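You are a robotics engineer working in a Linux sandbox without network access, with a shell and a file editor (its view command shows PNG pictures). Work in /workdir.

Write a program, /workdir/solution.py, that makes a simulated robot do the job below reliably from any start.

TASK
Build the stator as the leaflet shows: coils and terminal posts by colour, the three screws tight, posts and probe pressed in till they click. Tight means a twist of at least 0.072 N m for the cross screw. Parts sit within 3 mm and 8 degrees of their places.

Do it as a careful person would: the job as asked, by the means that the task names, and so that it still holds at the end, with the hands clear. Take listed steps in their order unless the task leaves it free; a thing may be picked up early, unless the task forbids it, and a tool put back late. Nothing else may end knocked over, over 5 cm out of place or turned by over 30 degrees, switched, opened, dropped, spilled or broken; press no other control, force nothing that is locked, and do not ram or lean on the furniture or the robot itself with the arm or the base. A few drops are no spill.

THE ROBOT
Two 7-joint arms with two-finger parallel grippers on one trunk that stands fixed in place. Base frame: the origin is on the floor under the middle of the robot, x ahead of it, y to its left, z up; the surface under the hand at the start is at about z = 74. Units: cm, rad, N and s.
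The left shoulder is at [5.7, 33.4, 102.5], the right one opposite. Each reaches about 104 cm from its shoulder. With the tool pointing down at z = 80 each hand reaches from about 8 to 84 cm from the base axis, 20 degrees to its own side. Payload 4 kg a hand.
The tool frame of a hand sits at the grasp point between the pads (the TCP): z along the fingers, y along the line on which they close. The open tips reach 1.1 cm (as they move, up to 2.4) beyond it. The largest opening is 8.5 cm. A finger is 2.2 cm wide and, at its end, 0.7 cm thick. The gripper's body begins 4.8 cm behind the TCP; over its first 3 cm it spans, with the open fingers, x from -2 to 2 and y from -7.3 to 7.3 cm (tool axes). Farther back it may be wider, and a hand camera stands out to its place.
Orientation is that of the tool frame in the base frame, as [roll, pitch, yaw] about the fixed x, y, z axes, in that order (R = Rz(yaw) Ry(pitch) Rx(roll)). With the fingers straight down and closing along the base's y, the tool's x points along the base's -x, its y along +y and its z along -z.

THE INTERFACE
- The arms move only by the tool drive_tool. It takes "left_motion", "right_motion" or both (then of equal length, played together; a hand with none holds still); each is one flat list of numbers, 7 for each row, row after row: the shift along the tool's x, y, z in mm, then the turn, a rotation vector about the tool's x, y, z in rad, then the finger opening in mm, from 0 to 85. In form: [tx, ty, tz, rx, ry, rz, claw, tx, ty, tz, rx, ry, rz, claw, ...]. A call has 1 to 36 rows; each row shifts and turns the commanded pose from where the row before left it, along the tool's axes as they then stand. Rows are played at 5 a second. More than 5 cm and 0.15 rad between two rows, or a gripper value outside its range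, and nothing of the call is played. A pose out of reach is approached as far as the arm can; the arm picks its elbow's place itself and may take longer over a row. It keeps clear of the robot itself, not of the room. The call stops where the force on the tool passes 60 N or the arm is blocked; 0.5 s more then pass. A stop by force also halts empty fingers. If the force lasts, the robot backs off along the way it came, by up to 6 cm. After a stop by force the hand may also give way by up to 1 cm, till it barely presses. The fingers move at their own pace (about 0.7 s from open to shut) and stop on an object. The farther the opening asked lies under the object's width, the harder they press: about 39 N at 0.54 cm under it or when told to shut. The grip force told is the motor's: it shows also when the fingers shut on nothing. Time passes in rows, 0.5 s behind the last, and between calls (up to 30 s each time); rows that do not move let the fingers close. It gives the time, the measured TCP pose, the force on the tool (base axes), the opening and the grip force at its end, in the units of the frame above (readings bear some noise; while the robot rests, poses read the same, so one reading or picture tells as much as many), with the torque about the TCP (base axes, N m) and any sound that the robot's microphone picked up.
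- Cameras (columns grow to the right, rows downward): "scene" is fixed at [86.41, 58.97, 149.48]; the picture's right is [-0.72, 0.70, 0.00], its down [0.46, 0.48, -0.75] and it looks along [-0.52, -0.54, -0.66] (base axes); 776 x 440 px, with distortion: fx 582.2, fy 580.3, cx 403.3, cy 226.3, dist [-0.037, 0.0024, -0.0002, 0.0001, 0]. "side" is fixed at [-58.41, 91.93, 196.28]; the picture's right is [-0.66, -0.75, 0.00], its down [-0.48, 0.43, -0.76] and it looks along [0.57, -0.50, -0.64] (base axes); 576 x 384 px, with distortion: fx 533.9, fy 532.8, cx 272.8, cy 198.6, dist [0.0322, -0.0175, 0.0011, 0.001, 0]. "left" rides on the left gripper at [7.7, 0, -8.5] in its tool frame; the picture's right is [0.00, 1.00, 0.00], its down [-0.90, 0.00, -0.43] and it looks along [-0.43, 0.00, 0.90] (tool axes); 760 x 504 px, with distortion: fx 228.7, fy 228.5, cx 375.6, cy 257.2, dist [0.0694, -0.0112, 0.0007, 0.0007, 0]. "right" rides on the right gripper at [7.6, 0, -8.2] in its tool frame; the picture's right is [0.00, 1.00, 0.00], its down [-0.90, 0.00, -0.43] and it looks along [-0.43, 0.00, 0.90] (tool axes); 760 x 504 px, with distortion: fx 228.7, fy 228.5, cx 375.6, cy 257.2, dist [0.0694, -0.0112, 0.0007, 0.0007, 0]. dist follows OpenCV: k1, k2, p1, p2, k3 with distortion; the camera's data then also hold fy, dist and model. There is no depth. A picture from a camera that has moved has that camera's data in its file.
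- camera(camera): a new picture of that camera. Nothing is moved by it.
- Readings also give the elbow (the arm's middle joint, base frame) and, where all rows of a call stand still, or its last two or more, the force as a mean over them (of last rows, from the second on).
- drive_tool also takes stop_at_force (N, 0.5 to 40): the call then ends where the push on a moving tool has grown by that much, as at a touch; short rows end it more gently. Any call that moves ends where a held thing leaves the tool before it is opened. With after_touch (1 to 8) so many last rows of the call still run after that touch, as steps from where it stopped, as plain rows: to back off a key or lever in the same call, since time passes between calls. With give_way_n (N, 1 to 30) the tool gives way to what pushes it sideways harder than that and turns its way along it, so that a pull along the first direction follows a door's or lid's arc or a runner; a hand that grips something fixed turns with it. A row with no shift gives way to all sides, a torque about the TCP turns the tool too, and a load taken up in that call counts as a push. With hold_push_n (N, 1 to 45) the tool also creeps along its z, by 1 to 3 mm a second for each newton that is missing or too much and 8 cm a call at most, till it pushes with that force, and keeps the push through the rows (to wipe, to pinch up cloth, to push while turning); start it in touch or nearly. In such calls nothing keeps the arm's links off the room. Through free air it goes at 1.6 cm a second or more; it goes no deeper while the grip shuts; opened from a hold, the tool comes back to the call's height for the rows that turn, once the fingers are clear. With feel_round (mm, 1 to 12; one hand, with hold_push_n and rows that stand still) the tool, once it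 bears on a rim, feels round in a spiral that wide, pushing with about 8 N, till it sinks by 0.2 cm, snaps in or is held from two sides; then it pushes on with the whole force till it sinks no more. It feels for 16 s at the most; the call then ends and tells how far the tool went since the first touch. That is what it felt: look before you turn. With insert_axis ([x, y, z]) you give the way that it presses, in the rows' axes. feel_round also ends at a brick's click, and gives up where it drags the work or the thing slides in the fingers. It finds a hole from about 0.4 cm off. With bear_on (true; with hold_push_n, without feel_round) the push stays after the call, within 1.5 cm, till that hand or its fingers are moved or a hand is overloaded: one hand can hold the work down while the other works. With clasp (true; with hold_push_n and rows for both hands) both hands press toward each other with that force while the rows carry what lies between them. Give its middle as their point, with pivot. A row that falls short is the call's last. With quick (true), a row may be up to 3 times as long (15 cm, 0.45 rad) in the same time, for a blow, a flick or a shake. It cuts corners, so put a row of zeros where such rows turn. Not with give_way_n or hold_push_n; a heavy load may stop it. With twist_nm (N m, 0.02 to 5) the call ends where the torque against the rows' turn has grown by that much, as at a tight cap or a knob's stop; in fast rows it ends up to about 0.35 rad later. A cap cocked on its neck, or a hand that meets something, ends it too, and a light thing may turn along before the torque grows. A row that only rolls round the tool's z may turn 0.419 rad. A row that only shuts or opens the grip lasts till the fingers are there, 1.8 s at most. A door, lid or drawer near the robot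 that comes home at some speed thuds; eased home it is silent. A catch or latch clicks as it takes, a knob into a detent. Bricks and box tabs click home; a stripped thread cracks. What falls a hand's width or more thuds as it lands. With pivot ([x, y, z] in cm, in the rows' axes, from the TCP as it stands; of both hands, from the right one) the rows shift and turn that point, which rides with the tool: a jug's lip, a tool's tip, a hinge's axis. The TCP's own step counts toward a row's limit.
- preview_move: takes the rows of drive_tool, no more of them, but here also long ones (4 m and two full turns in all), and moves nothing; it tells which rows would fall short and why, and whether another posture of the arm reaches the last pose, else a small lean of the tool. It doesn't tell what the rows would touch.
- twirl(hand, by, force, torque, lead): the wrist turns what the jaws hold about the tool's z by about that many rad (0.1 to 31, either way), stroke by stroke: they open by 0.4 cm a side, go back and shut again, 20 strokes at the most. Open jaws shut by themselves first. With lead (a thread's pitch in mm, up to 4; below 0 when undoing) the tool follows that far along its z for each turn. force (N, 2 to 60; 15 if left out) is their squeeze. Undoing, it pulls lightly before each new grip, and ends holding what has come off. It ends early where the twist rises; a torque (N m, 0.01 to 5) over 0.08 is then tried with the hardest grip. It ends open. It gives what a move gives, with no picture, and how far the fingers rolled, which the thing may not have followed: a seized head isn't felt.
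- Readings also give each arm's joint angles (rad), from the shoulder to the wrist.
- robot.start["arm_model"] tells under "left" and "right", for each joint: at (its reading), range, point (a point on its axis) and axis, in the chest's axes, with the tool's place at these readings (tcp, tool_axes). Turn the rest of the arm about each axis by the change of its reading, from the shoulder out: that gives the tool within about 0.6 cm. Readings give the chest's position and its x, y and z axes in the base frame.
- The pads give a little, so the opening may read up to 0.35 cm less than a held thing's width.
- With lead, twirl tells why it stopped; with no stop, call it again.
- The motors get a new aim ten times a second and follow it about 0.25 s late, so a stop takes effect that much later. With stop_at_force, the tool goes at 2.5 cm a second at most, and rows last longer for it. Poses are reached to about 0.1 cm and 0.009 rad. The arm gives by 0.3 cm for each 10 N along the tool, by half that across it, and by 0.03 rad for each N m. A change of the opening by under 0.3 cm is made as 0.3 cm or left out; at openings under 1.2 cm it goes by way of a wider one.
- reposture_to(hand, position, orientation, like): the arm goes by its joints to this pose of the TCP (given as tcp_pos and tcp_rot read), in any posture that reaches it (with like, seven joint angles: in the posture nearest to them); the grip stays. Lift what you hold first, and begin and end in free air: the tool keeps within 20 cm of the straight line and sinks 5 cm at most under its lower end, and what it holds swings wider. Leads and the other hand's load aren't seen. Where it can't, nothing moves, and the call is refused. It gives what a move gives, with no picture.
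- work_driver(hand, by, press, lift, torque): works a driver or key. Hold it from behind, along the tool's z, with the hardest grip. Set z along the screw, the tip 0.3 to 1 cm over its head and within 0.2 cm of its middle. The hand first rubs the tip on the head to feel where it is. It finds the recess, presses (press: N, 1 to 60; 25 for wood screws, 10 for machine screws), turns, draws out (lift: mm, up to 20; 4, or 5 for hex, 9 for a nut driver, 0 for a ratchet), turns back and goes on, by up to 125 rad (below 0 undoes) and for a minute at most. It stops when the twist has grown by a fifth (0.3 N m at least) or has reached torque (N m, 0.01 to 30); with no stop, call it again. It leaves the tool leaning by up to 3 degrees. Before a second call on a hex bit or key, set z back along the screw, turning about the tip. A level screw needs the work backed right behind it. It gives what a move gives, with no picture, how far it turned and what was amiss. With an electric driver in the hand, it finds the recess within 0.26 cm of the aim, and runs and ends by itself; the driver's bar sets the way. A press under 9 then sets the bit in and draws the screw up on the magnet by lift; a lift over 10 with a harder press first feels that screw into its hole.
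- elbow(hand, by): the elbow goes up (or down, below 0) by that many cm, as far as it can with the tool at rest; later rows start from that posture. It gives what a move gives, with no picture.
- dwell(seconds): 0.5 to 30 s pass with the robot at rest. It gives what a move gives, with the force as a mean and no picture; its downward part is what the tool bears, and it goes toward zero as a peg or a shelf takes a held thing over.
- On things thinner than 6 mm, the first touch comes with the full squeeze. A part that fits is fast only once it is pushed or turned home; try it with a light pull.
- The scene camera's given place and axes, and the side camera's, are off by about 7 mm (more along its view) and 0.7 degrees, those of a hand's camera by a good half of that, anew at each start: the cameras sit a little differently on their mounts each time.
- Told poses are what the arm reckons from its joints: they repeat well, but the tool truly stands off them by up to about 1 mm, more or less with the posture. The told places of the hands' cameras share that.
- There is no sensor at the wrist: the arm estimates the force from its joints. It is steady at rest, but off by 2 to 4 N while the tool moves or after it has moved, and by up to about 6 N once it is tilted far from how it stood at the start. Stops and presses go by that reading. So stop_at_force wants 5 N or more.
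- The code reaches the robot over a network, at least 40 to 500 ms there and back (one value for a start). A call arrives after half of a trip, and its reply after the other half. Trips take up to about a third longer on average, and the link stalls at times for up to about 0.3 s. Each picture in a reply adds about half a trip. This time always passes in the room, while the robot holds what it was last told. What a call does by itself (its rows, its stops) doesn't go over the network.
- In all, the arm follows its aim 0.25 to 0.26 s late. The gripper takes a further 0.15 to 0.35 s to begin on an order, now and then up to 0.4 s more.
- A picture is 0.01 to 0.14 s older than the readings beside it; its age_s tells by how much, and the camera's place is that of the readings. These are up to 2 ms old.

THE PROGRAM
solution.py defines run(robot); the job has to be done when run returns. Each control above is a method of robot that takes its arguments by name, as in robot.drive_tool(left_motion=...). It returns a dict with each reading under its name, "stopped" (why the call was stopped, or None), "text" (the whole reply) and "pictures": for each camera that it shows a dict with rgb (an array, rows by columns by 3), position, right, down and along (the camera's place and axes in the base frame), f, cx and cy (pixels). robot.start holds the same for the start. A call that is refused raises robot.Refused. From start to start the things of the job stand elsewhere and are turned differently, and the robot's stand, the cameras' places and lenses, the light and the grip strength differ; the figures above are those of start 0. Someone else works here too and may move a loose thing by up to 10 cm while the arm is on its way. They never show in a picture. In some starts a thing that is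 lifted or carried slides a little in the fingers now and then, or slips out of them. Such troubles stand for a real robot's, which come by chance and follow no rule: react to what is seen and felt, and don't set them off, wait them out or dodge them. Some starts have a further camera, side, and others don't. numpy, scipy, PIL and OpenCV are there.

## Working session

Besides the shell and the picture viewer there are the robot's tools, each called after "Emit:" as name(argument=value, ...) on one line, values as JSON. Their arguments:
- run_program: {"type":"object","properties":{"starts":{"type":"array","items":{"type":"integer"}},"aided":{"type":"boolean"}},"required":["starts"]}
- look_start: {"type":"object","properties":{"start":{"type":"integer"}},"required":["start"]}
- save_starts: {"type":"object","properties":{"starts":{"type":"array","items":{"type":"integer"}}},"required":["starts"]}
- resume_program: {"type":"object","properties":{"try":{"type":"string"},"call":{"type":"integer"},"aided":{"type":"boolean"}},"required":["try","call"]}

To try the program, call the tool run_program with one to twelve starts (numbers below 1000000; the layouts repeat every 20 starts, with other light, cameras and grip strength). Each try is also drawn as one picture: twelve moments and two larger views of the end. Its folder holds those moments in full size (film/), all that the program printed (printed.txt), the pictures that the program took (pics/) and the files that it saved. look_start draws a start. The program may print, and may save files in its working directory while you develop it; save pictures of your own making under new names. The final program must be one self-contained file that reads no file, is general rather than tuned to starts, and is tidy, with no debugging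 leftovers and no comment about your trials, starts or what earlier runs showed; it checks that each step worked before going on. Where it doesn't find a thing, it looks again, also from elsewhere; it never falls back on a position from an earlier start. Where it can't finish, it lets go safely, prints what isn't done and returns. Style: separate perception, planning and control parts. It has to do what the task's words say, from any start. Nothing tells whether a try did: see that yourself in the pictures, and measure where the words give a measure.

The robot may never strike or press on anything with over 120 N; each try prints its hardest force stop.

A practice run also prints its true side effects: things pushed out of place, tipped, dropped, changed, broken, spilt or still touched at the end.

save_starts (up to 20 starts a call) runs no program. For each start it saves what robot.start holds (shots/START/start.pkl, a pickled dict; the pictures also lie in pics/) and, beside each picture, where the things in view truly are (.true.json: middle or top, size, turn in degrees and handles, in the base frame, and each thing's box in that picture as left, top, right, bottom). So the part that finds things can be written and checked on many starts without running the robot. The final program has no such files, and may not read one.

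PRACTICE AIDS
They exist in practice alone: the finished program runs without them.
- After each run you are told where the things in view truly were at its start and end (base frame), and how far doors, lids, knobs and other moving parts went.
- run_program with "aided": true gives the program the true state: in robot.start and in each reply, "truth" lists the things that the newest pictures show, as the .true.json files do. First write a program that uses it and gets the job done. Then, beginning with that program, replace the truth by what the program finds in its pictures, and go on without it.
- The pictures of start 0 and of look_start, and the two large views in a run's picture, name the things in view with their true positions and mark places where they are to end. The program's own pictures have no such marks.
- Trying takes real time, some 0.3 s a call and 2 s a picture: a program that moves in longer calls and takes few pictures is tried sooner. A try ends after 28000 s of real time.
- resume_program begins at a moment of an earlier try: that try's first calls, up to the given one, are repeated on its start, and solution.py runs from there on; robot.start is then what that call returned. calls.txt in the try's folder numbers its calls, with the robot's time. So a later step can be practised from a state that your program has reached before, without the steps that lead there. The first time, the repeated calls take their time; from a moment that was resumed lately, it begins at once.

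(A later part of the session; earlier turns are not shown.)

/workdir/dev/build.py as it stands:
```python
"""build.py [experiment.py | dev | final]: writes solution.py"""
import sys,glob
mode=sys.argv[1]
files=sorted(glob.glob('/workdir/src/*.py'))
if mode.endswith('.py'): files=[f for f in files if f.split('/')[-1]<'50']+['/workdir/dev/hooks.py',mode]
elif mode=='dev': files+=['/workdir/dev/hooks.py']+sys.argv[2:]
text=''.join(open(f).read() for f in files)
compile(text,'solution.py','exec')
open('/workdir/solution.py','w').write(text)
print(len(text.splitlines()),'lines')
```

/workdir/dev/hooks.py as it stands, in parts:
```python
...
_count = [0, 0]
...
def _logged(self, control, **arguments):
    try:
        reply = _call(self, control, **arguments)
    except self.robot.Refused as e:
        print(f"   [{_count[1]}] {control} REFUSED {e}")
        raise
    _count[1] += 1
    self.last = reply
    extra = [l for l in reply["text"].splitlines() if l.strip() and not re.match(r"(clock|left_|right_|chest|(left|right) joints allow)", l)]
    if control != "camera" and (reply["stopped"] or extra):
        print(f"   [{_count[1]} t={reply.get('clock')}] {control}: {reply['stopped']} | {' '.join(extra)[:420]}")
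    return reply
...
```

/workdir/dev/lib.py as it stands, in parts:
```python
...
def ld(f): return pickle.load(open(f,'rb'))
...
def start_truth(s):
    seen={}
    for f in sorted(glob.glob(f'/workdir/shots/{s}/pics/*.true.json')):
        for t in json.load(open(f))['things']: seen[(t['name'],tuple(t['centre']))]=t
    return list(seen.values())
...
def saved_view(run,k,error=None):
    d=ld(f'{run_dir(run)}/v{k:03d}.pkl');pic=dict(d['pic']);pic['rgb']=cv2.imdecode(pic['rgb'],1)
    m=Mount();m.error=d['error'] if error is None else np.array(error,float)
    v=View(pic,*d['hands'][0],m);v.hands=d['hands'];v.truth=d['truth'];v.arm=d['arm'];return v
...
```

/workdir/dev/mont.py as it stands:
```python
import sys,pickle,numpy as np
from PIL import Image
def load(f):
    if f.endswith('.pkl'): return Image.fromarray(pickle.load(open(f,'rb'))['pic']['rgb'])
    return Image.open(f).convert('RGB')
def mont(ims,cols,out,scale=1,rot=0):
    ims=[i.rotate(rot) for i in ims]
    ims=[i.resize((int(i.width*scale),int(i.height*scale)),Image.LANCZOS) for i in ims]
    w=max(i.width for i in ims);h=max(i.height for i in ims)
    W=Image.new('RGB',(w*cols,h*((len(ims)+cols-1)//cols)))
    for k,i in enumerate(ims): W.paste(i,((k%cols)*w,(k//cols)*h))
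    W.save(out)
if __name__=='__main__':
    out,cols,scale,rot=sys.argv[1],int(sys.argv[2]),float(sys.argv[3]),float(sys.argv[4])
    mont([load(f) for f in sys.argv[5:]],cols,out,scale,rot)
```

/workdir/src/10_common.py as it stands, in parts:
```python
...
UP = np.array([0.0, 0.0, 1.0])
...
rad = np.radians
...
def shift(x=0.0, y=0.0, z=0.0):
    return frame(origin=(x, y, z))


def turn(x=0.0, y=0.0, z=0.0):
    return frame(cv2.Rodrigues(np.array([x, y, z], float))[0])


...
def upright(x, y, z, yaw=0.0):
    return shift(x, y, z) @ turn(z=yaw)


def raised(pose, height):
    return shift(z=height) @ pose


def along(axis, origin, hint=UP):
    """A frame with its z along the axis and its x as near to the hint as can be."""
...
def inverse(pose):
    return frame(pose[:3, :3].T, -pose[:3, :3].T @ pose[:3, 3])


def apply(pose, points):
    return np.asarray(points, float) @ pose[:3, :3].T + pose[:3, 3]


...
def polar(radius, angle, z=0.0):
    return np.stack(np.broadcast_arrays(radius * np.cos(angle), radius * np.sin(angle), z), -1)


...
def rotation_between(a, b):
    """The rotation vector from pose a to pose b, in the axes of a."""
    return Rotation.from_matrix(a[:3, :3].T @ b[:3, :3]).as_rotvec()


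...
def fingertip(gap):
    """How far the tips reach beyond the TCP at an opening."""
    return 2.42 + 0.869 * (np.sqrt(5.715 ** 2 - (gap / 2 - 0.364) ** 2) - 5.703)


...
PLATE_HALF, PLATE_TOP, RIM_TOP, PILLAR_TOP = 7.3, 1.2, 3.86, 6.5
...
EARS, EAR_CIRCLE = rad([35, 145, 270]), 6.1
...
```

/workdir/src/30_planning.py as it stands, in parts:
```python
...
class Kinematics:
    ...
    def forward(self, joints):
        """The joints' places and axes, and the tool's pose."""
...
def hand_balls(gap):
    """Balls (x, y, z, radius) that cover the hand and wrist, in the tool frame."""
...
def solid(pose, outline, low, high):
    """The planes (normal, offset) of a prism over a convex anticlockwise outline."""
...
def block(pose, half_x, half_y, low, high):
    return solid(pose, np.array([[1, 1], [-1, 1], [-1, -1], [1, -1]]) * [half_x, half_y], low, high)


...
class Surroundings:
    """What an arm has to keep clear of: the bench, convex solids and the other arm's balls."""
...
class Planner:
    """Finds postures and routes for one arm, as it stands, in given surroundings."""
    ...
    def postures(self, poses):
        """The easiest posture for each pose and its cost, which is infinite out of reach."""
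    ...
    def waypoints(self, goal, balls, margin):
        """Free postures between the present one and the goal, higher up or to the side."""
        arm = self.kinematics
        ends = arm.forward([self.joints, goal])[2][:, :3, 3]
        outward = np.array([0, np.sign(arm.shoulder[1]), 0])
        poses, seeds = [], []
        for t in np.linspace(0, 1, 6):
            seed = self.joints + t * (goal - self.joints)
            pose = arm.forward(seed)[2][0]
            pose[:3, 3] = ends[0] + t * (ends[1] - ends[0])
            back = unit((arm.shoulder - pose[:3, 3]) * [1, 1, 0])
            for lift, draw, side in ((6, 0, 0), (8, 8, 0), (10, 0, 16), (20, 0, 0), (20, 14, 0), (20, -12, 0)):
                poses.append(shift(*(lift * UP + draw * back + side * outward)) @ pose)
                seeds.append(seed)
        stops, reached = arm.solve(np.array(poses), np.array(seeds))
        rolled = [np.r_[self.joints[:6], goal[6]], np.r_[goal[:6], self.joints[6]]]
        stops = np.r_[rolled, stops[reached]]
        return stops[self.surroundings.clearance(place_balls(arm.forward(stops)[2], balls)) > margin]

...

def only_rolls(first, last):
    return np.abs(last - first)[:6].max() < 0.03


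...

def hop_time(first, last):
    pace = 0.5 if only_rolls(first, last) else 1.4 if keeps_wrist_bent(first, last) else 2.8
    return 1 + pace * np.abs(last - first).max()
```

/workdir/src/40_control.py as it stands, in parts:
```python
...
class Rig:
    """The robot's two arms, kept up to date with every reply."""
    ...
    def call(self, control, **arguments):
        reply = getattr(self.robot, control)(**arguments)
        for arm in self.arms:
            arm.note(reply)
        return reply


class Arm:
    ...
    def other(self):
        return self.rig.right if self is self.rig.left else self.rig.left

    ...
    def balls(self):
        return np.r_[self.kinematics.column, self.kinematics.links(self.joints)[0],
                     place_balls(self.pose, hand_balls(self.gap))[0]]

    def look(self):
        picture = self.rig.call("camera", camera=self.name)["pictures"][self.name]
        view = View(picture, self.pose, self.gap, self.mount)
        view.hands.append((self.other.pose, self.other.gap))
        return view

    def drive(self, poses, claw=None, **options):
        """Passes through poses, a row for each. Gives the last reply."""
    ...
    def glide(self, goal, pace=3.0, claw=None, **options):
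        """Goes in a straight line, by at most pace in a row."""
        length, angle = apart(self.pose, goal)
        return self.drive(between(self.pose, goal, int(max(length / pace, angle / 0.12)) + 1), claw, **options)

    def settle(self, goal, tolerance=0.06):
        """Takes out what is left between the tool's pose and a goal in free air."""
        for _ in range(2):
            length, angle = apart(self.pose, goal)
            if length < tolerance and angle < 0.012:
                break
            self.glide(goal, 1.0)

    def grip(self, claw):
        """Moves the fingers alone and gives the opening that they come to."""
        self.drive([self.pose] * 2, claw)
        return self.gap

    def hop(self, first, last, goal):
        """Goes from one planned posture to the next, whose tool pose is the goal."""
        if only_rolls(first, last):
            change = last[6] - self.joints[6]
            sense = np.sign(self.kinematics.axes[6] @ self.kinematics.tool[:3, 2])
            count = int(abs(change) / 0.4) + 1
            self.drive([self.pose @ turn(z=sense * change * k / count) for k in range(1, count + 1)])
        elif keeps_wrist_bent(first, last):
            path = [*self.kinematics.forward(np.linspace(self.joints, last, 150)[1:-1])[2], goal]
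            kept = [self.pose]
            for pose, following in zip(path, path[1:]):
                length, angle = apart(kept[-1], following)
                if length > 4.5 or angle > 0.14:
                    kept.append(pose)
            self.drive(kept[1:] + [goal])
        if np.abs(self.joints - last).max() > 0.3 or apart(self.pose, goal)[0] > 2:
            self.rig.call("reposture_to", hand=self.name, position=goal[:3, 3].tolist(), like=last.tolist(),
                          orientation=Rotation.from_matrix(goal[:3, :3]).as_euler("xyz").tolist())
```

Emit:
resume_program(try="010_start0", call=53, aided=true)

```text
start 0: the program crashed; ended at 276 s after 18 calls; force stops 0; side effects: none; picture: runs/011_start0/film.png
truly, at the start (base frame, cm): stator housing middle [41.1, 1.2, 77.3], turned -26.0 degrees; red stator coil middle [33.6, 17.3, 77.1], turned 15.0 degrees; yellow stator coil middle [57.7, 25.6, 77.1], turned -81.0 degrees; blue stator coil middle [33.5, 44.4, 77.1], turned 132.0 degrees; red stator coil middle [48.4, 30.8, 77.1], turned 9.0 degrees; yellow stator coil middle [42.5, 20.5, 77.1], turned -7.0 degrees; blue stator coil middle [33.8, 27.3, 77.1], turned 22.0 degrees; connection ring middle [32.1, -24.6, 74.9], turned -97.0 degrees; cross screw middle [39.9, -12.3, 74.3], turned 153.0 degrees; cross screw middle [61.2, -3.8, 74.3], turned -24.0 degrees; cross screw middle [59.2, -7.5, 74.4], turned 104.0 degrees; red terminal post middle [53.0, -31.6, 76.1], turned -90.0 degrees; yellow terminal post middle [53.0, -35.2, 76.1], turned -90.0 degrees; blue terminal post middle [56.1, -16.5, 74.7], turned 87.0 degrees; temperature probe middle [57.9, -25.8, 74.7], turned 16.0 degrees; leaflet middle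 [77.1, -10.8, 87.3], turned -82.0 degrees
truly, at the end (base frame, cm): stator housing middle [41.1, 1.2, 77.3], turned -26.0 degrees; red stator coil middle [33.6, 17.3, 77.1], turned 15.0 degrees; yellow stator coil middle [57.7, 25.6, 77.1], turned -81.0 degrees; blue stator coil middle [33.5, 44.4, 77.1], turned 132.0 degrees; red stator coil middle [48.4, 30.8, 77.1], turned 9.0 degrees; yellow stator coil middle [42.5, 20.5, 77.1], turned -7.0 degrees; blue stator coil middle [33.8, 27.3, 77.1], turned 22.0 degrees; connection ring middle [32.1, -24.6, 74.9], turned -97.0 degrees; cross screw middle [39.9, -12.3, 74.3], turned 153.0 degrees; cross screw middle [61.2, -3.8, 74.3], turned -24.0 degrees; cross screw middle [38.4, -4.2, 80.7], turned -81.0 degrees; red terminal post middle [53.0, -31.6, 76.1], turned -90.0 degrees; yellow terminal post middle [53.0, -35.2, 76.1], turned -90.0 degrees; blue terminal post middle [56.1, -16.5, 74.7], turned 87.0 degrees; temperature probe middle [57.9, -25.8, 74.7], turned 16.0 degrees; cross screwdriver middle [35.6, -41.2, 75.5], turned -16.0 degrees
['stopped', 'text', 'clock', 'left_tcp_pos', 'left_tcp_rot', 'left_ft_force', 'left_torque', 'left_finger_gap', 'left_grasp_force', 'left_joint angles', 'left_elbow', 'right_tcp_pos', 'right_tcp_rot', 'right_ft_force', 'right_torque', 'right_finger_gap', 'right_grasp_force', 'right_joint angles', 'right_elbow', 'chest position', 'chest axes', 'taken', 'truth', 'pictures', 'arm_model']
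[0.02 0.4  0.12] 1.56
0.88 [0.04 0.37 0.13] [1.5 0.1 1. ] 38.9 1.251
0 [0.   0.22 0.33] [0.2 0.  0.5] 1.3 38.1
1 [0.34 0.31 0.32] [ 1.1 -2.3  1.2] 1.351 38.4
2 [0.2  0.32 0.09] [ 1.7 -1.   1.1] 1.4 39.0
3 [0.1  0.09 0.15] [ 0.9 -0.7  0.7] 1.447 39.3
4 [0.22 0.17 0.33] [ 0.1 -1.3  0.9] 1.497 38.7
5 [0.19 0.2  0.19] [ 0.8 -1.6  1.9] 1.546 39.2
6 [0.07 0.33 0.3 ] [ 2.3 -0.2  1.8] 1.6 38.8
7 [-0.06  0.41  0.19] [ 1.8 -0.3  0.9] 1.651 38.9
8 [0.17 0.13 0.11] [ 0.4 -0.7  0.7] 1.7 39.1
9 [0.15 0.17 0.16] [-0.1 -1.4  0.7] 1.749 39.1
10 [0.3  0.45 0.25] [ 1.7 -0.6  1.3] 1.803 39.0
11 [0.08 0.28 0.19] [1.9 0.3 1. ] 1.852 38.6
12 [0.15 0.3  0.02] [0.5 0.2 1.1] 1.901 39.2
13 [0.04 0.41 0.14] [ 1.8 -0.8  2. ] 1.948 38.9
   view 1 left call 18 t=None at [38.32 -4.16 83.91]
Traceback (most recent call last):
  File "solution.py", line 1065, in run
    L.grip(1.6); L.look(); print(tq())
                                 ~~^^
  File "solution.py", line 1060, in tq
    def tq(): return np.array(rig.last["left_torque"])
                              ~~~~~~~~^^^^^^^^^^^^^^^
KeyError: 'left_torque'
```

```bash
cd /workdir; cat > dev/exp/e2.py <<'E'


def run(robot):
    rig = Rig(robot); L, R = rig.arms
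    def yaw():
        r = rig.call("camera", camera="left")
        return [(t["yaw"], t["centre"][2]) for t in r["truth"] if t["name"] == "cross screw" and t["centre"][2] > 78]
    def roll(by, n, **o):
        q = L.joints[6]; t = time(); r = L.drive([L.pose @ turn(z=by * k / n) for k in range(1, n + 1)], **o)
        return round(L.joints[6] - q, 3), round(time() - t, 1), bool(r["stopped"])
    clock = [robot.start["clock"]]
    def time():
        return rig.last.get("clock", clock[0]) if hasattr(rig, "last") else clock[0]
    print("free", roll(-1.2, 4))
    for nm in (.03, .06): print("free", nm, roll(.6, 8, twist_nm=nm))
    roll(-2.0, 6, quick=True); print("quick", roll(-1.2, 3, quick=True)); print(L.joints[6])
    for nm in (.05, .08, .11, .14, .18, .24, .32):
        L.grip(0); print("held", nm, roll(.4, 8, twist_nm=nm), L.gap); L.grip(1.6); print(yaw())
    for tq in (.2, .35):
        rig.call("twirl", hand="left", by=3, lead=0.8, torque=tq); L.claw = L.gap; print(tq, yaw())
E
python dev/build.py dev/exp/e2.py
```

```text
1071 lines
```

Emit:
resume_program(try="010_start0", call=53, aided=true)

```text
start 0: the program ran to its end; ended at 310 s after 37 calls; force stops 0; side effects: none; picture: runs/012_start0/film.png
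truly, at the start (base frame, cm): stator housing middle [41.1, 1.2, 77.3], turned -26.0 degrees; red stator coil middle [33.6, 17.3, 77.1], turned 15.0 degrees; yellow stator coil middle [57.7, 25.6, 77.1], turned -81.0 degrees; blue stator coil middle [33.5, 44.4, 77.1], turned 132.0 degrees; red stator coil middle [48.4, 30.8, 77.1], turned 9.0 degrees; yellow stator coil middle [42.5, 20.5, 77.1], turned -7.0 degrees; blue stator coil middle [33.8, 27.3, 77.1], turned 22.0 degrees; connection ring middle [32.1, -24.6, 74.9], turned -97.0 degrees; cross screw middle [39.9, -12.3, 74.3], turned 153.0 degrees; cross screw middle [61.2, -3.8, 74.3], turned -24.0 degrees; cross screw middle [59.2, -7.5, 74.4], turned 104.0 degrees; red terminal post middle [53.0, -31.6, 76.1], turned -90.0 degrees; yellow terminal post middle [53.0, -35.2, 76.1], turned -90.0 degrees; blue terminal post middle [56.1, -16.5, 74.7], turned 87.0 degrees; temperature probe middle [57.9, -25.8, 74.7], turned 16.0 degrees; leaflet middle [77.1, -10.8, 87.3], turned -82.0 degrees
truly, at the end (base frame, cm): stator housing middle [41.1, 1.2, 77.3], turned -26.0 degrees; red stator coil middle [33.6, 17.3, 77.1], turned 15.0 degrees; yellow stator coil middle [57.7, 25.6, 77.1], turned -81.0 degrees; blue stator coil middle [33.5, 44.4, 77.1], turned 132.0 degrees; red stator coil middle [48.4, 30.8, 77.1], turned 9.0 degrees; yellow stator coil middle [42.5, 20.5, 77.1], turned -7.0 degrees; blue stator coil middle [33.8, 27.3, 77.1], turned 22.0 degrees; connection ring middle [32.1, -24.6, 74.9], turned -97.0 degrees; cross screw middle [39.9, -12.3, 74.3], turned 153.0 degrees; cross screw middle [61.2, -3.8, 74.3], turned -24.0 degrees; cross screw middle [38.3, -4.2, 80.7], turned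 -81.0 degrees; red terminal post middle [53.0, -31.6, 76.1], turned -90.0 degrees; yellow terminal post middle [53.0, -35.2, 76.1], turned -90.0 degrees; blue terminal post middle [56.1, -16.5, 74.7], turned 87.0 degrees; temperature probe middle [57.9, -25.8, 74.7], turned 16.0 degrees; cross screwdriver middle [35.6, -41.2, 75.5], turned -16.0 degrees
free (np.float64(-0.539), 1.8, False)
   [2 t=263.3] drive_tool: stopped in row 5 (left hand): the torque grew by the amount asked; the commanded pose is now the measured one | stopped in row 5 (left hand): the torque grew by the amount asked; the commanded pose is now the measured one
free 0.03 (np.float64(0.213), 1.6, True)
   [3 t=264.3] drive_tool: stopped in row 2 (left hand): the torque grew by the amount asked; the commanded pose is now the measured one | stopped in row 2 (left hand): the torque grew by the amount asked; the commanded pose is now the measured one
free 0.06 (np.float64(0.024), 1.0, True)
quick (np.float64(-1.036), 1.7, False)
-1.504
   [7 t=271.0] drive_tool: stopped in row 3 (left hand): the torque grew by the amount asked; the commanded pose is now the measured one | stopped in row 3 (left hand): the torque grew by the amount asked; the commanded pose is now the measured one
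held 0.05 (np.float64(0.044), 1.1, True) 0.0
[(-81.0, 80.7)]
   [11 t=274.9] drive_tool: stopped in row 2 (left hand): the held thing left the tool; the commanded pose is now the measured one | stopped in row 2 (left hand): the held thing left the tool; the commanded pose is now the measured one
held 0.08 (np.float64(0.092), 0.9, True) 0.0
[(-81.0, 80.7)]
held 0.11 (np.float64(0.377), 2.3, False) 0.0
[(-81.0, 80.7)]
held 0.14 (np.float64(0.372), 3.0, False) 0.0
[(-81.0, 80.7)]
held 0.18 (np.float64(0.363), 2.6, False) 0.0
[(-81.0, 80.7)]
held 0.24 (np.float64(0.367), 2.2, False) 0.0
[(-81.0, 80.7)]
held 0.32 (np.float64(0.365), 2.2, False) 0.0
[(-81.0, 80.7)]
   [34 t=307.2] twirl: the jaws are shut, and hold nothing | fingers rolled: 0.0 strokes: 0 stopped: the jaws are shut, and hold nothing
0.2 [(-81.0, 80.7)]
   [36 t=309.5] twirl: the jaws are shut, and hold nothing | fingers rolled: 0.0 strokes: 0 stopped: the jaws are shut, and hold nothing
0.35 [(-81.0, 80.7)]
```

```bash
cd /workdir; cat > dev/exp/e2.py <<'E'


def run(robot):
    rig = Rig(robot); L, R = rig.arms
    def yaw():
        r = rig.call("camera", camera="left")
        return [(t["yaw"], t["centre"][2]) for t in r["truth"] if t["name"] == "cross screw" and t["centre"][2] > 78]
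    def roll(by, n, **o):
        q = L.joints; p = L.pose; t = time(); r = L.drive([L.pose @ turn(z=by * k / n) for k in range(1, n + 1)], **o)
        return f"dq7 {L.joints[6] - q[6]:.2f} turned {rotation_between(p, L.pose)} at {L.pose[:3, 3]} {time() - t:.1f} s {bool(r['stopped'])}"
    clock = [robot.start["clock"]]
    def time():
        return rig.last.get("clock", clock[0]) if hasattr(rig, "last") else clock[0]
    print(L.pose[:3, 3], L.joints)
    home = along(-UP, L.pose[:3, 3] - .06 * UP, L.pose[:3, 0])
    print("free", roll(-1.2, 4)); print(L.joints)
    print("quick", roll(-1.6, 4, quick=True)); print(L.joints)
    def centre(): L.settle(along(-UP, home[:3, 3], L.pose[:3, 0]))
    for nm in (.1, .14, .18, .24, .32):
        centre(); L.grip(0); print("held", nm, roll(.5, 8, twist_nm=nm), L.gap); L.grip(1.6); print(yaw())
    for tq in (.2, .35):
        centre(); rig.call("twirl", hand="left", by=3, lead=0.1, torque=tq); L.claw = L.gap; print(tq, yaw())
E
sed -i 's/    if control != "camera" and (reply\["stopped"\] or extra):/    extra = [l for l in extra if not reply["stopped"] or reply["stopped"] not in l]\n&/; s/{reply\[.stopped.\]} | /{str(reply["stopped"]).split("; the commanded")[0]} | /' dev/hooks.py; sed -i "s/{str(reply\[\"stopped\"\]).split(\"; the commanded\")\[0\]}/{str(reply['stopped']).split('; the commanded')[0]}/" dev/hooks.py; python dev/build.py dev/exp/e2.py
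```

```text
1074 lines
```

Emit:
resume_program(try="010_start0", call=53, aided=true)

```text
start 0: the program ran to its end; ended at 334 s after 33 calls; force stops 0; side effects: none; picture: runs/013_start0/film.png
truly, at the start (base frame, cm): stator housing middle [41.1, 1.2, 77.3], turned -26.0 degrees; red stator coil middle [33.6, 17.3, 77.1], turned 15.0 degrees; yellow stator coil middle [57.7, 25.6, 77.1], turned -81.0 degrees; blue stator coil middle [33.5, 44.4, 77.1], turned 132.0 degrees; red stator coil middle [48.4, 30.8, 77.1], turned 9.0 degrees; yellow stator coil middle [42.5, 20.5, 77.1], turned -7.0 degrees; blue stator coil middle [33.8, 27.3, 77.1], turned 22.0 degrees; connection ring middle [32.1, -24.6, 74.9], turned -97.0 degrees; cross screw middle [39.9, -12.3, 74.3], turned 153.0 degrees; cross screw middle [61.2, -3.8, 74.3], turned -24.0 degrees; cross screw middle [59.2, -7.5, 74.4], turned 104.0 degrees; red terminal post middle [53.0, -31.6, 76.1], turned -90.0 degrees; yellow terminal post middle [53.0, -35.2, 76.1], turned -90.0 degrees; blue terminal post middle [56.1, -16.5, 74.7], turned 87.0 degrees; temperature probe middle [57.9, -25.8, 74.7], turned 16.0 degrees; leaflet middle [77.1, -10.8, 87.3], turned -82.0 degrees
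truly, at the end (base frame, cm): stator housing middle [41.1, 1.2, 77.3], turned -26.0 degrees; red stator coil middle [33.6, 17.3, 77.1], turned 15.0 degrees; yellow stator coil middle [57.7, 25.6, 77.1], turned -81.0 degrees; blue stator coil middle [33.5, 44.4, 77.1], turned 132.0 degrees; red stator coil middle [48.4, 30.8, 77.1], turned 9.0 degrees; yellow stator coil middle [42.5, 20.5, 77.1], turned -7.0 degrees; blue stator coil middle [33.8, 27.3, 77.1], turned 22.0 degrees; connection ring middle [32.1, -24.6, 74.9], turned -97.0 degrees; cross screw middle [39.9, -12.3, 74.3], turned 153.0 degrees; cross screw middle [61.2, -3.8, 74.3], turned -24.0 degrees; cross screw middle [38.3, -4.2, 80.7], turned -82.0 degrees; red terminal post middle [53.0, -31.6, 76.1], turned -90.0 degrees; yellow terminal post middle [53.0, -35.2, 76.1], turned -90.0 degrees; blue terminal post middle [56.1, -16.5, 74.7], turned 87.0 degrees; temperature probe middle [57.9, -25.8, 74.7], turned 16.0 degrees; cross screwdriver middle [35.6, -41.2, 75.5], turned -16.0 degrees
[38.33 -4.2  83.83] [ 0.48   0.747 -0.606  1.637  0.508  0.906  1.253]
free dq7 -0.53 turned [ 0.002  0.005 -1.2  ] at [38.32 -4.19 83.86] 1.6 s False
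[ 1.059  0.663  0.333  1.665 -0.284  0.845  0.723]
quick dq7 -1.17 turned [ 0.007 -0.002 -1.607] at [38.3  -4.15 83.83] 1.9 s False
[ 1.445  0.855  1.025  1.679 -0.824  1.084 -0.442]
   [6 t=267.7] drive_tool: stopped in row 3 (left hand): the torque grew by the amount asked | 
held 0.1 dq7 0.03 turned [0.005 0.009 0.05 ] at [38.31 -4.25 83.72] 1.1 s True 0.88
[(-81.0, 80.7)]
held 0.14 dq7 0.43 turned [-0.001  0.003  0.499] at [38.44 -4.08 84.08] 2.2 s False 0.0
[(-81.0, 80.7)]
held 0.18 dq7 0.42 turned [ 0.005 -0.003  0.497] at [38.33 -4.23 83.8 ] 2.2 s False 0.88
[(-82.0, 80.7)]
held 0.24 dq7 0.40 turned [0.002 0.    0.494] at [38.32 -4.21 83.78] 3.1 s False 0.88
[(-82.0, 80.7)]
held 0.32 dq7 0.41 turned [0.002 0.002 0.496] at [38.34 -4.19 83.77] 2.6 s False 0.88
[(-82.0, 80.7)]
   [29 t=314.7] twirl: None | fingers rolled: 3.002 strokes: 3
0.2 [(-82.0, 80.7)]
   [32 t=333.3] twirl: None | fingers rolled: 3.002 strokes: 3
0.35 [(-82.0, 80.7)]
```

```bash
cd /workdir; cat > dev/exp/e2.py <<'E'


def run(robot):
    rig = Rig(robot); L, R = rig.arms
    home = along(-UP, L.pose[:3, 3], L.pose[:3, 0])
    L.settle(home); L.grip(0); print(L.gap, L.force, L.pose[2, 3])
    for k in range(8):
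        L.drive([L.pose @ shift(z=.15)]); print(L.gap, L.force, round(L.pose[2, 3], 2), rig.last["left_grasp_force"])
    rig.call("drive_tool", left_motion=[0, 0, 0, 0, 0, 0, 16] * 2); L.claw = 1.6; print(L.pose[2, 3], L.force)
    L.glide(raised(home, 1)); L.glide(raised(home, -.08)); L.settle(raised(home, -.08))
    for tq in (.12, .14, .16, .18):
        rig.call("twirl", hand="left", by=1, lead=0.1, torque=tq); L.claw = L.gap; print(tq, L.pose[:3, 3])
    rig.call("twirl", hand="left", by=1, lead=0.1, torque=.16, force=60)
    rig.call("twirl", hand="left", by=-8, lead=-0.8, force=60); L.claw = L.gap
    r = rig.call("camera", camera="left"); print([(t["yaw"], t["centre"][2]) for t in r["truth"] if t["name"] == "cross screw" and t["centre"][2] > 78])
    for tq in (.08, .05, .03):
        rig.call("twirl", hand="left", by=2, lead=0.8, torque=tq); L.claw = L.gap; print(tq, L.pose[:3, 3])
E
python dev/build.py dev/exp/e2.py
```

```text
1069 lines
```

Emit:
resume_program(try="010_start0", call=53, aided=true)

```text
start 0: the program ran to its end; ended at 414 s after 25 calls; force stops 0; side effects: none; picture: runs/014_start0/film.png
truly, at the start (base frame, cm): stator housing middle [41.1, 1.2, 77.3], turned -26.0 degrees; red stator coil middle [33.6, 17.3, 77.1], turned 15.0 degrees; yellow stator coil middle [57.7, 25.6, 77.1], turned -81.0 degrees; blue stator coil middle [33.5, 44.4, 77.1], turned 132.0 degrees; red stator coil middle [48.4, 30.8, 77.1], turned 9.0 degrees; yellow stator coil middle [42.5, 20.5, 77.1], turned -7.0 degrees; blue stator coil middle [33.8, 27.3, 77.1], turned 22.0 degrees; connection ring middle [32.1, -24.6, 74.9], turned -97.0 degrees; cross screw middle [39.9, -12.3, 74.3], turned 153.0 degrees; cross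 screw middle [61.2, -3.8, 74.3], turned -24.0 degrees; cross screw middle [59.2, -7.5, 74.4], turned 104.0 degrees; red terminal post middle [53.0, -31.6, 76.1], turned -90.0 degrees; yellow terminal post middle [53.0, -35.2, 76.1], turned -90.0 degrees; blue terminal post middle [56.1, -16.5, 74.7], turned 87.0 degrees; temperature probe middle [57.9, -25.8, 74.7], turned 16.0 degrees; leaflet middle [77.1, -10.8, 87.3], turned -82.0 degrees
truly, at the end (base frame, cm): stator housing middle [41.1, 1.2, 77.3], turned -26.0 degrees; red stator coil middle [33.6, 17.3, 77.1], turned 15.0 degrees; yellow stator coil middle [57.7, 25.6, 77.1], turned -81.0 degrees; blue stator coil middle [33.5, 44.4, 77.1], turned 132.0 degrees; red stator coil middle [48.4, 30.8, 77.1], turned 9.0 degrees; yellow stator coil middle [42.5, 20.5, 77.1], turned -7.0 degrees; blue stator coil middle [33.8, 27.3, 77.1], turned 22.0 degrees; connection ring middle [32.1, -24.6, 74.9], turned -97.0 degrees; cross screw middle [39.9, -12.3, 74.3], turned 153.0 degrees; cross screw middle [61.2, -3.8, 74.3], turned -24.0 degrees; cross screw middle [38.3, -4.2, 80.7], turned -85.0 degrees; red terminal post middle [53.0, -31.6, 76.1], turned -90.0 degrees; yellow terminal post middle [53.0, -35.2, 76.1], turned -90.0 degrees; blue terminal post middle [56.1, -16.5, 74.7], turned 87.0 degrees; temperature probe middle [57.9, -25.8, 74.7], turned 16.0 degrees; cross screwdriver middle [35.6, -41.2, 75.5], turned -16.0 degrees
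0.0 [0.  0.1 5.5] 84.08
0.0 [-0.4 -0.3  7.2] 84.08 28.3
0.0 [-1.   0.6 10.9] 84.07 28.3
0.0 [-1.3  1.  12.6] 84.07 29.1
0.0 [-2.1  2.  16.5] 84.06 28.8
0.0 [-2.6  2.5 18.6] 84.06 29.3
0.0 [-2.8  3.1 20.4] 84.06 29.3
0.0 [-3.6  4.  24.3] 84.05 28.8
0.0 [-3.7  4.3 25.1] 84.05 28.9
84.0 [ 1.1 -0.4  2.1]
   [16 t=289.1] twirl: None | fingers rolled: 0.995 strokes: 2
0.12 [38.42 -4.25 83.77]
   [17 t=302.7] twirl: None | fingers rolled: 0.995 strokes: 2
0.14 [38.39 -4.24 83.77]
   [18 t=317.5] twirl: None | fingers rolled: 0.995 strokes: 2
0.16 [38.43 -4.23 83.75]
   [19 t=331.3] twirl: None | fingers rolled: 0.995 strokes: 2
0.18 [38.37 -4.22 83.73]
   [20 t=338.7] twirl: None | fingers rolled: 0.995 strokes: 1
   [21 t=376.6] twirl: None | fingers rolled: -7.994 strokes: 4
[(-85.0, 80.7)]
   [23 t=391.7] twirl: the twist at the wrist rose to the torque asked for | fingers rolled: 0.733 strokes: 2
0.08 [38.34 -4.24 83.76]
   [24 t=403.3] twirl: the twist at the wrist rose to the torque asked for | fingers rolled: 0.035 strokes: 2
0.05 [38.37 -4.23 83.75]
   [25 t=414.4] twirl: the twist at the wrist rose to the torque asked for | fingers rolled: 0.0 strokes: 2
0.03 [38.37 -4.24 83.75]
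```

```bash
cd /workdir
cat > /tmp/v.py <<'E'
import sys;sys.path.insert(0,'/workdir/dev')
from lib import *
for s in (0,1,2,3,5,6,7,8,10,11,12,16,17,18,19): print(s,[{k:t[k] for k in t if k not in('box','name')} for t in start_truth(s) if 'driver' in t['name']])
print([t for t in saved_view(10,18).truth if 'driver' in t['name']])
ims=[Image.fromarray(ld(f'/workdir/runs/006_start0/{n}.pkl')['pic']['rgb']) for n in ('r0','r3','k1','k3')]
mont(ims,2,'/workdir/tmp/a.png')
E
python /tmp/v.py
```

```text
0 []
1 [{'centre': [47.8, -27.3, 75.5], 'size': [20.4, 3.4, 3.1], 'yaw': -1.0, 'tilt': 0, 'foot_top_z': [74.0, 77.1], 'handles': [[42.2, -27.2, 75.5]]}]
2 [{'centre': [41.0, -30.3, 75.5], 'size': [20.4, 3.4, 3.1], 'yaw': 19.0, 'tilt': 0, 'foot_top_z': [74.0, 77.1], 'handles': [[35.7, -32.1, 75.5]]}]
3 [{'centre': [43.1, -42.0, 75.5], 'size': [20.4, 3.4, 3.1], 'yaw': 5.0, 'tilt': 0, 'foot_top_z': [74.0, 77.1], 'handles': [[37.4, -42.5, 75.5]]}]
5 [{'centre': [52.2, -34.7, 75.5], 'size': [20.4, 3.4, 3.1], 'yaw': 1.0, 'tilt': 0, 'foot_top_z': [74.0, 77.1], 'handles': [[46.6, -34.8, 75.5]]}]
6 [{'centre': [53.9, -33.2, 75.5], 'size': [20.4, 3.4, 3.1], 'yaw': -30.0, 'tilt': 0, 'foot_top_z': [74.0, 77.1], 'handles': [[49.0, -30.4, 75.5]]}]
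7 [{'centre': [47.6, -35.4, 75.5], 'size': [20.4, 3.4, 3.1], 'yaw': -14.0, 'tilt': 0, 'foot_top_z': [74.0, 77.1], 'handles': [[42.1, -34.0, 75.5]]}]
8 [{'centre': [35.4, -29.5, 75.5], 'size': [20.4, 3.4, 3.1], 'yaw': 7.0, 'tilt': 0, 'foot_top_z': [74.0, 77.1], 'handles': [[29.7, -30.2, 75.5]]}]
10 [{'centre': [45.1, -36.8, 75.5], 'size': [20.4, 3.4, 3.1], 'yaw': -14.0, 'tilt': 0, 'foot_top_z': [74.0, 77.1], 'handles': [[39.6, -35.4, 75.5]]}]
11 [{'centre': [38.8, -45.2, 75.5], 'size': [20.4, 3.4, 3.1], 'yaw': 9.0, 'tilt': 0, 'foot_top_z': [74.0, 77.1], 'handles': [[33.2, -46.1, 75.5]]}]
12 [{'centre': [44.9, -35.3, 75.5], 'size': [20.4, 3.4, 3.1], 'yaw': -4.0, 'tilt': 0, 'foot_top_z': [74.0, 77.1], 'handles': [[39.3, -34.9, 75.5]]}]
16 [{'centre': [50.4, -41.0, 75.5], 'size': [20.4, 3.4, 3.1], 'yaw': -14.0, 'tilt': 0, 'foot_top_z': [74.0, 77.1], 'handles': [[44.9, -39.6, 75.5]]}]
17 [{'centre': [50.4, -28.9, 75.5], 'size': [20.4, 3.4, 3.1], 'yaw': 1.0, 'tilt': 0, 'foot_top_z': [74.0, 77.1], 'handles': [[44.8, -29.0, 75.5]]}]
18 [{'centre': [46.4, -46.2, 75.5], 'size': [20.4, 3.4, 3.1], 'yaw': -8.0, 'tilt': 0, 'foot_top_z': [74.0, 77.1], 'handles': [[40.8, -45.4, 75.5]]}]
19 [{'centre': [45.4, -35.4, 75.5], 'size': [20.4, 3.4, 3.1], 'yaw': 18.0, 'tilt': 0, 'foot_top_z': [74.0, 77.1], 'handles': [[40.0, -37.1, 75.5]]}]
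[{'name': 'cross screwdriver', 'centre': [35.6, -41.2, 75.5], 'size': [20.4, 3.4, 3.1], 'yaw': -16.0, 'tilt': 0, 'foot_top_z': [74.0, 77.1], 'handles': [[30.2, -39.6, 75.5]]}]
```

View /workdir/tmp/a.png

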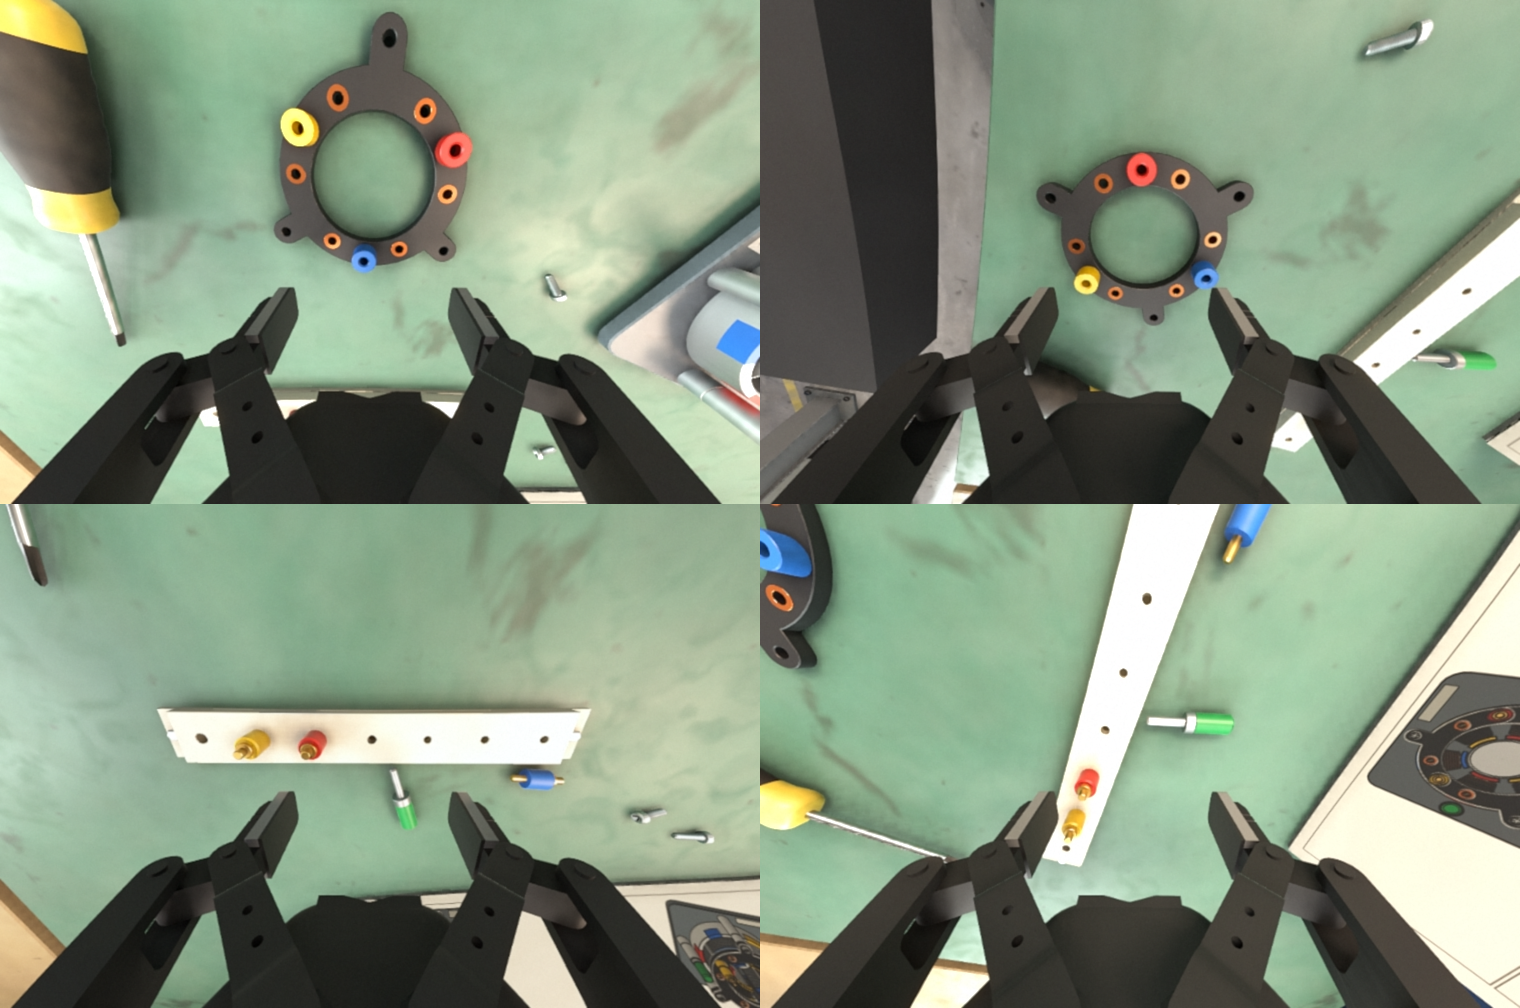

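```bash
cd /workdir; cat > dev/exp/base.py <<'E'


def setup(robot):
    global rig, L, R, H, solids
    rig = Rig(robot); L, R = rig.arms
    R.mount.error = np.array([.19, .38, -1.2, -.001, -.002, -.005]); L.mount.error = np.array([-0.361, .262, -.411, 0, 0, 0])
    H = upright(41.07, 1.28, 74, rad(-26.2))
    leaf = upright(77.1, -10.8, 74, rad(8)) @ turn(x=np.pi / 2)
    solids = [block(H, 7.3, 7.3, 0, 6.5), solid(leaf, [(-9.65, 0), (9.65, 0), (1, 26.5)], -21, 21)]
def planner(arm): return Planner(arm.kinematics, arm.joints, Surroundings(74, solids, arm.other.balls()))
def travel(arm, pose, load=None):
    P = planner(arm); J, c = P.postures([pose]); assert np.isfinite(c[0])
    route = P.route(J[0], hand_balls(arm.gap) if load is None else np.r_[hand_balls(arm.gap), load])
    for k, (a, b) in enumerate(zip([arm.joints, *route], route)):
        arm.hop(a, b, pose if k == len(route) - 1 else arm.kinematics.forward(b)[2][0])
    print("  hops", len(route), np.abs(arm.joints - b).max().round(2), rig.last["clock"], _count[1])
def truth(name): return [(t["centre"], t["yaw"], t["tilt"]) for t in rig.last["truth"] if t["name"] == name]
E
cat > dev/exp/e3.py <<'E'


def run(robot):
    setup(robot)
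    L.grip(1.6); L.glide(raised(L.pose, 6)); L.look(); print(truth("cross screw"))
    D = along(-polar(1, rad(-16)), np.array([35.6, -41.2, 75.55]) + polar(10.2, rad(-16)))
    grip = along(-UP, apply(D, [0, 0, 13]) + (fingertip(3.4) - 1.2) * UP, D[:3, 2])
    R.grip(6)
    for k, p in enumerate([raised(grip, 9) @ shift(x=-3), raised(grip, 9) @ turn(z=1.2), raised(grip, 6) @ shift(x=-11) @ turn(z=1.2) @ turn(y=-.3), raised(grip, 7)]):
        travel(R, p); R.look()
    R.glide(grip, 1.5); R.settle(grip); print("gap", R.grip(0)); held = inverse(R.pose) @ D
    R.glide(raised(grip, 8)); R.look(); print(truth("cross screwdriver"))
    load = np.c_[apply(held, np.linspace(0, 20, 11)[:, None] * UP), np.full(11, 1.7)]
    heading = polar(1, rad(80))
    give = along(heading, (38, -17, 93))
    travel(L, raised(L.pose, 12) @ shift(y=10)); travel(R, give, load); R.look(); print(truth("cross screwdriver"), apply(R.pose @ held, [0, 0, 10.2]))
    peg = R.pose @ held
    take = along(-UP, apply(peg, [0, 0, 17.7]), np.cross(heading, -UP))
    L.grip(5); travel(L, raised(take, 8)); L.look(); L.glide(take, 1.5, stop_at_force=8); L.settle(take); L.look(); R.look(); print(L.force, R.force)
    print("taker gap", L.grip(0), L.force, R.force); held = inverse(L.pose) @ peg
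    R.grip(5); R.glide(R.pose @ shift(z=-5), 1.5); print("taker gap", L.gap); L.look(); print(truth("cross screwdriver"), apply(L.pose @ held, [0, 0, 10.2]))
    R.glide(shift(z=-9) @ R.pose); R.look(); R.glide(R.pose @ shift(z=-8))
    hole = apply(H, polar(EAR_CIRCLE, EARS[2], PILLAR_TOP))
    goal = along(-UP, hole, L.pose[:3, 0]); goal[:3, 3] = hole + 1.7 * UP - goal[:3, :3] @ held[:3, 3]
    L.glide(raised(L.pose, goal[2, 3] + 3 - L.pose[2, 3])); L.glide(raised(goal, 3)); L.glide(raised(goal, .6), 1); L.settle(raised(goal, .6)); L.look(); R.look()
    print(truth("cross screwdriver"), truth("cross screw"), L.pose[:3, 3])
    for k in range(3):
        rig.call("work_driver", hand="left", by=60, press=10, lift=4, torque=.2); L.look(); print(truth("cross screwdriver"), truth("cross screw"), L.pose[:3, 3], L.joints)
        if rig.last["stopped"] or True: break
E
sed -i "s#+\['/workdir/dev/hooks.py',mode\]#+['/workdir/dev/hooks.py','/workdir/dev/exp/base.py',mode]#" dev/build.py
python - <<'E'
p='/workdir/src/30_planning.py';s=open(p).read()
s=s.replace('''        rolled = [np.r_[self.joints[:6], goal[6]], np.r_[goal[:6], self.joints[6]]]
        stops = np.r_[rolled, stops[reached]]
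''','''        stops = stops[reached]
''')
a=s.index("def only_rolls(")
s=s[:a]+'''def hop_time(first, last):
    return 1.1 + 2.8 * np.abs(last - first).max()
'''
open(p,'w').write(s)
p='/workdir/src/40_control.py';s=open(p).read()
a=s.index("    def hop(")
s=s[:a]+'''    def hop(self, first, joints, goal):
        """Goes by the joints to a planned posture, whose tool pose is the goal."""
        return self.rig.call("reposture_to", hand=self.name, position=goal[:3, 3].tolist(), like=joints.tolist(),
                             orientation=Rotation.from_matrix(goal[:3, :3]).as_euler("xyz").tolist())
'''
open(p,'w').write(s)
E
python dev/build.py dev/exp/e3.py
```

```text
1073 lines
```

Emit:
resume_program(try="010_start0", call=47, aided=true)

```text
start 0: the program crashed; ended at 109 s after 17 calls; force stops 0; side effects: st driver is still touched; picture: runs/015_start0/film.png
truly, at the start (base frame, cm): stator housing middle [41.1, 1.2, 77.3], turned -26.0 degrees; red stator coil middle [33.6, 17.3, 77.1], turned 15.0 degrees; yellow stator coil middle [57.7, 25.6, 77.1], turned -81.0 degrees; blue stator coil middle [33.5, 44.4, 77.1], turned 132.0 degrees; red stator coil middle [48.4, 30.8, 77.1], turned 9.0 degrees; yellow stator coil middle [42.5, 20.5, 77.1], turned -7.0 degrees; blue stator coil middle [33.8, 27.3, 77.1], turned 22.0 degrees; connection ring middle [32.1, -24.6, 74.9], turned -97.0 degrees; cross screw middle [39.9, -12.3, 74.3], turned 153.0 degrees; cross screw middle [61.2, -3.8, 74.3], turned -24.0 degrees; cross screw middle [59.2, -7.5, 74.4], turned 104.0 degrees; red terminal post middle [53.0, -31.6, 76.1], turned -90.0 degrees; yellow terminal post middle [53.0, -35.2, 76.1], turned -90.0 degrees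; blue terminal post middle [56.1, -16.5, 74.7], turned 87.0 degrees; temperature probe middle [57.9, -25.8, 74.7], turned 16.0 degrees; leaflet middle [77.1, -10.8, 87.3], turned -82.0 degrees
truly, at the end (base frame, cm): stator housing middle [41.1, 1.2, 77.3], turned -26.0 degrees; red stator coil middle [33.6, 17.3, 77.1], turned 15.0 degrees; yellow stator coil middle [57.7, 25.6, 77.1], turned -81.0 degrees; blue stator coil middle [33.5, 44.4, 77.1], turned 132.0 degrees; red stator coil middle [48.4, 30.8, 77.1], turned 9.0 degrees; yellow stator coil middle [42.5, 20.5, 77.1], turned -7.0 degrees; blue stator coil middle [33.8, 27.3, 77.1], turned 22.0 degrees; connection ring middle [32.1, -24.6, 74.9], turned -97.0 degrees; cross screw middle [39.9, -12.3, 74.3], turned 153.0 degrees; cross screw middle [61.2, -3.8, 74.3], turned -24.0 degrees; cross screw middle [38.3, -4.2, 81.2], turned -100.0 degrees; red terminal post middle [53.0, -31.6, 76.1], turned -90.0 degrees; yellow terminal post middle [53.0, -35.2, 76.1], turned -90.0 degrees; blue terminal post middle [56.1, -16.5, 74.7], turned 87.0 degrees; temperature probe middle [57.9, -25.8, 74.7], turned 16.0 degrees; cross screwdriver middle [35.6, -41.2, 83.4], turned -16.0 degrees
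   view 1 left call 3 t=None at [38.25 -4.18 90.21]
[([39.9, -12.3, 74.3], 153.0, 81), ([61.2, -3.8, 74.3], -24.0, 81), ([38.3, -4.2, 81.2], -100.0, 0)]
  hops 1 0.02 79.4 5
   view 2 right call 6 t=None at [ 35.79 -41.28  85.64]
  hops 1 0.03 93.9 7
   view 3 right call 8 t=None at [ 32.89 -40.47  85.7 ]
  hops 1 0.01 97.1 9
   view 4 right call 10 t=None at [ 43.44 -43.43  82.63]
  hops 1 0.03 102.6 11
   view 5 right call 12 t=None at [ 32.86 -40.41  83.64]
gap 3.09
   view 6 right call 16 t=None at [ 32.91 -40.44  84.63]
[([35.6, -41.3, 83.4], -17.0, 0)]
  hops 1 0.06 109.3 17
Traceback (most recent call last):
  File "solution.py", line 1060, in run
    travel(L, raised(L.pose, 12) @ shift(y=10)); travel(R, give, load); R.look(); print(truth("cross screwdriver"), apply(R.pose @ held, [0, 0, 10.2]))
                                                 ~~~~~~^^^^^^^^^^^^^^^
  File "solution.py", line 1041, in travel
    for k, (a, b) in enumerate(zip([arm.joints, *route], route)):
                                   ^^^^^^^^^^^^^^^^^^^^
TypeError: Value after * must be an iterable, not NoneType
```

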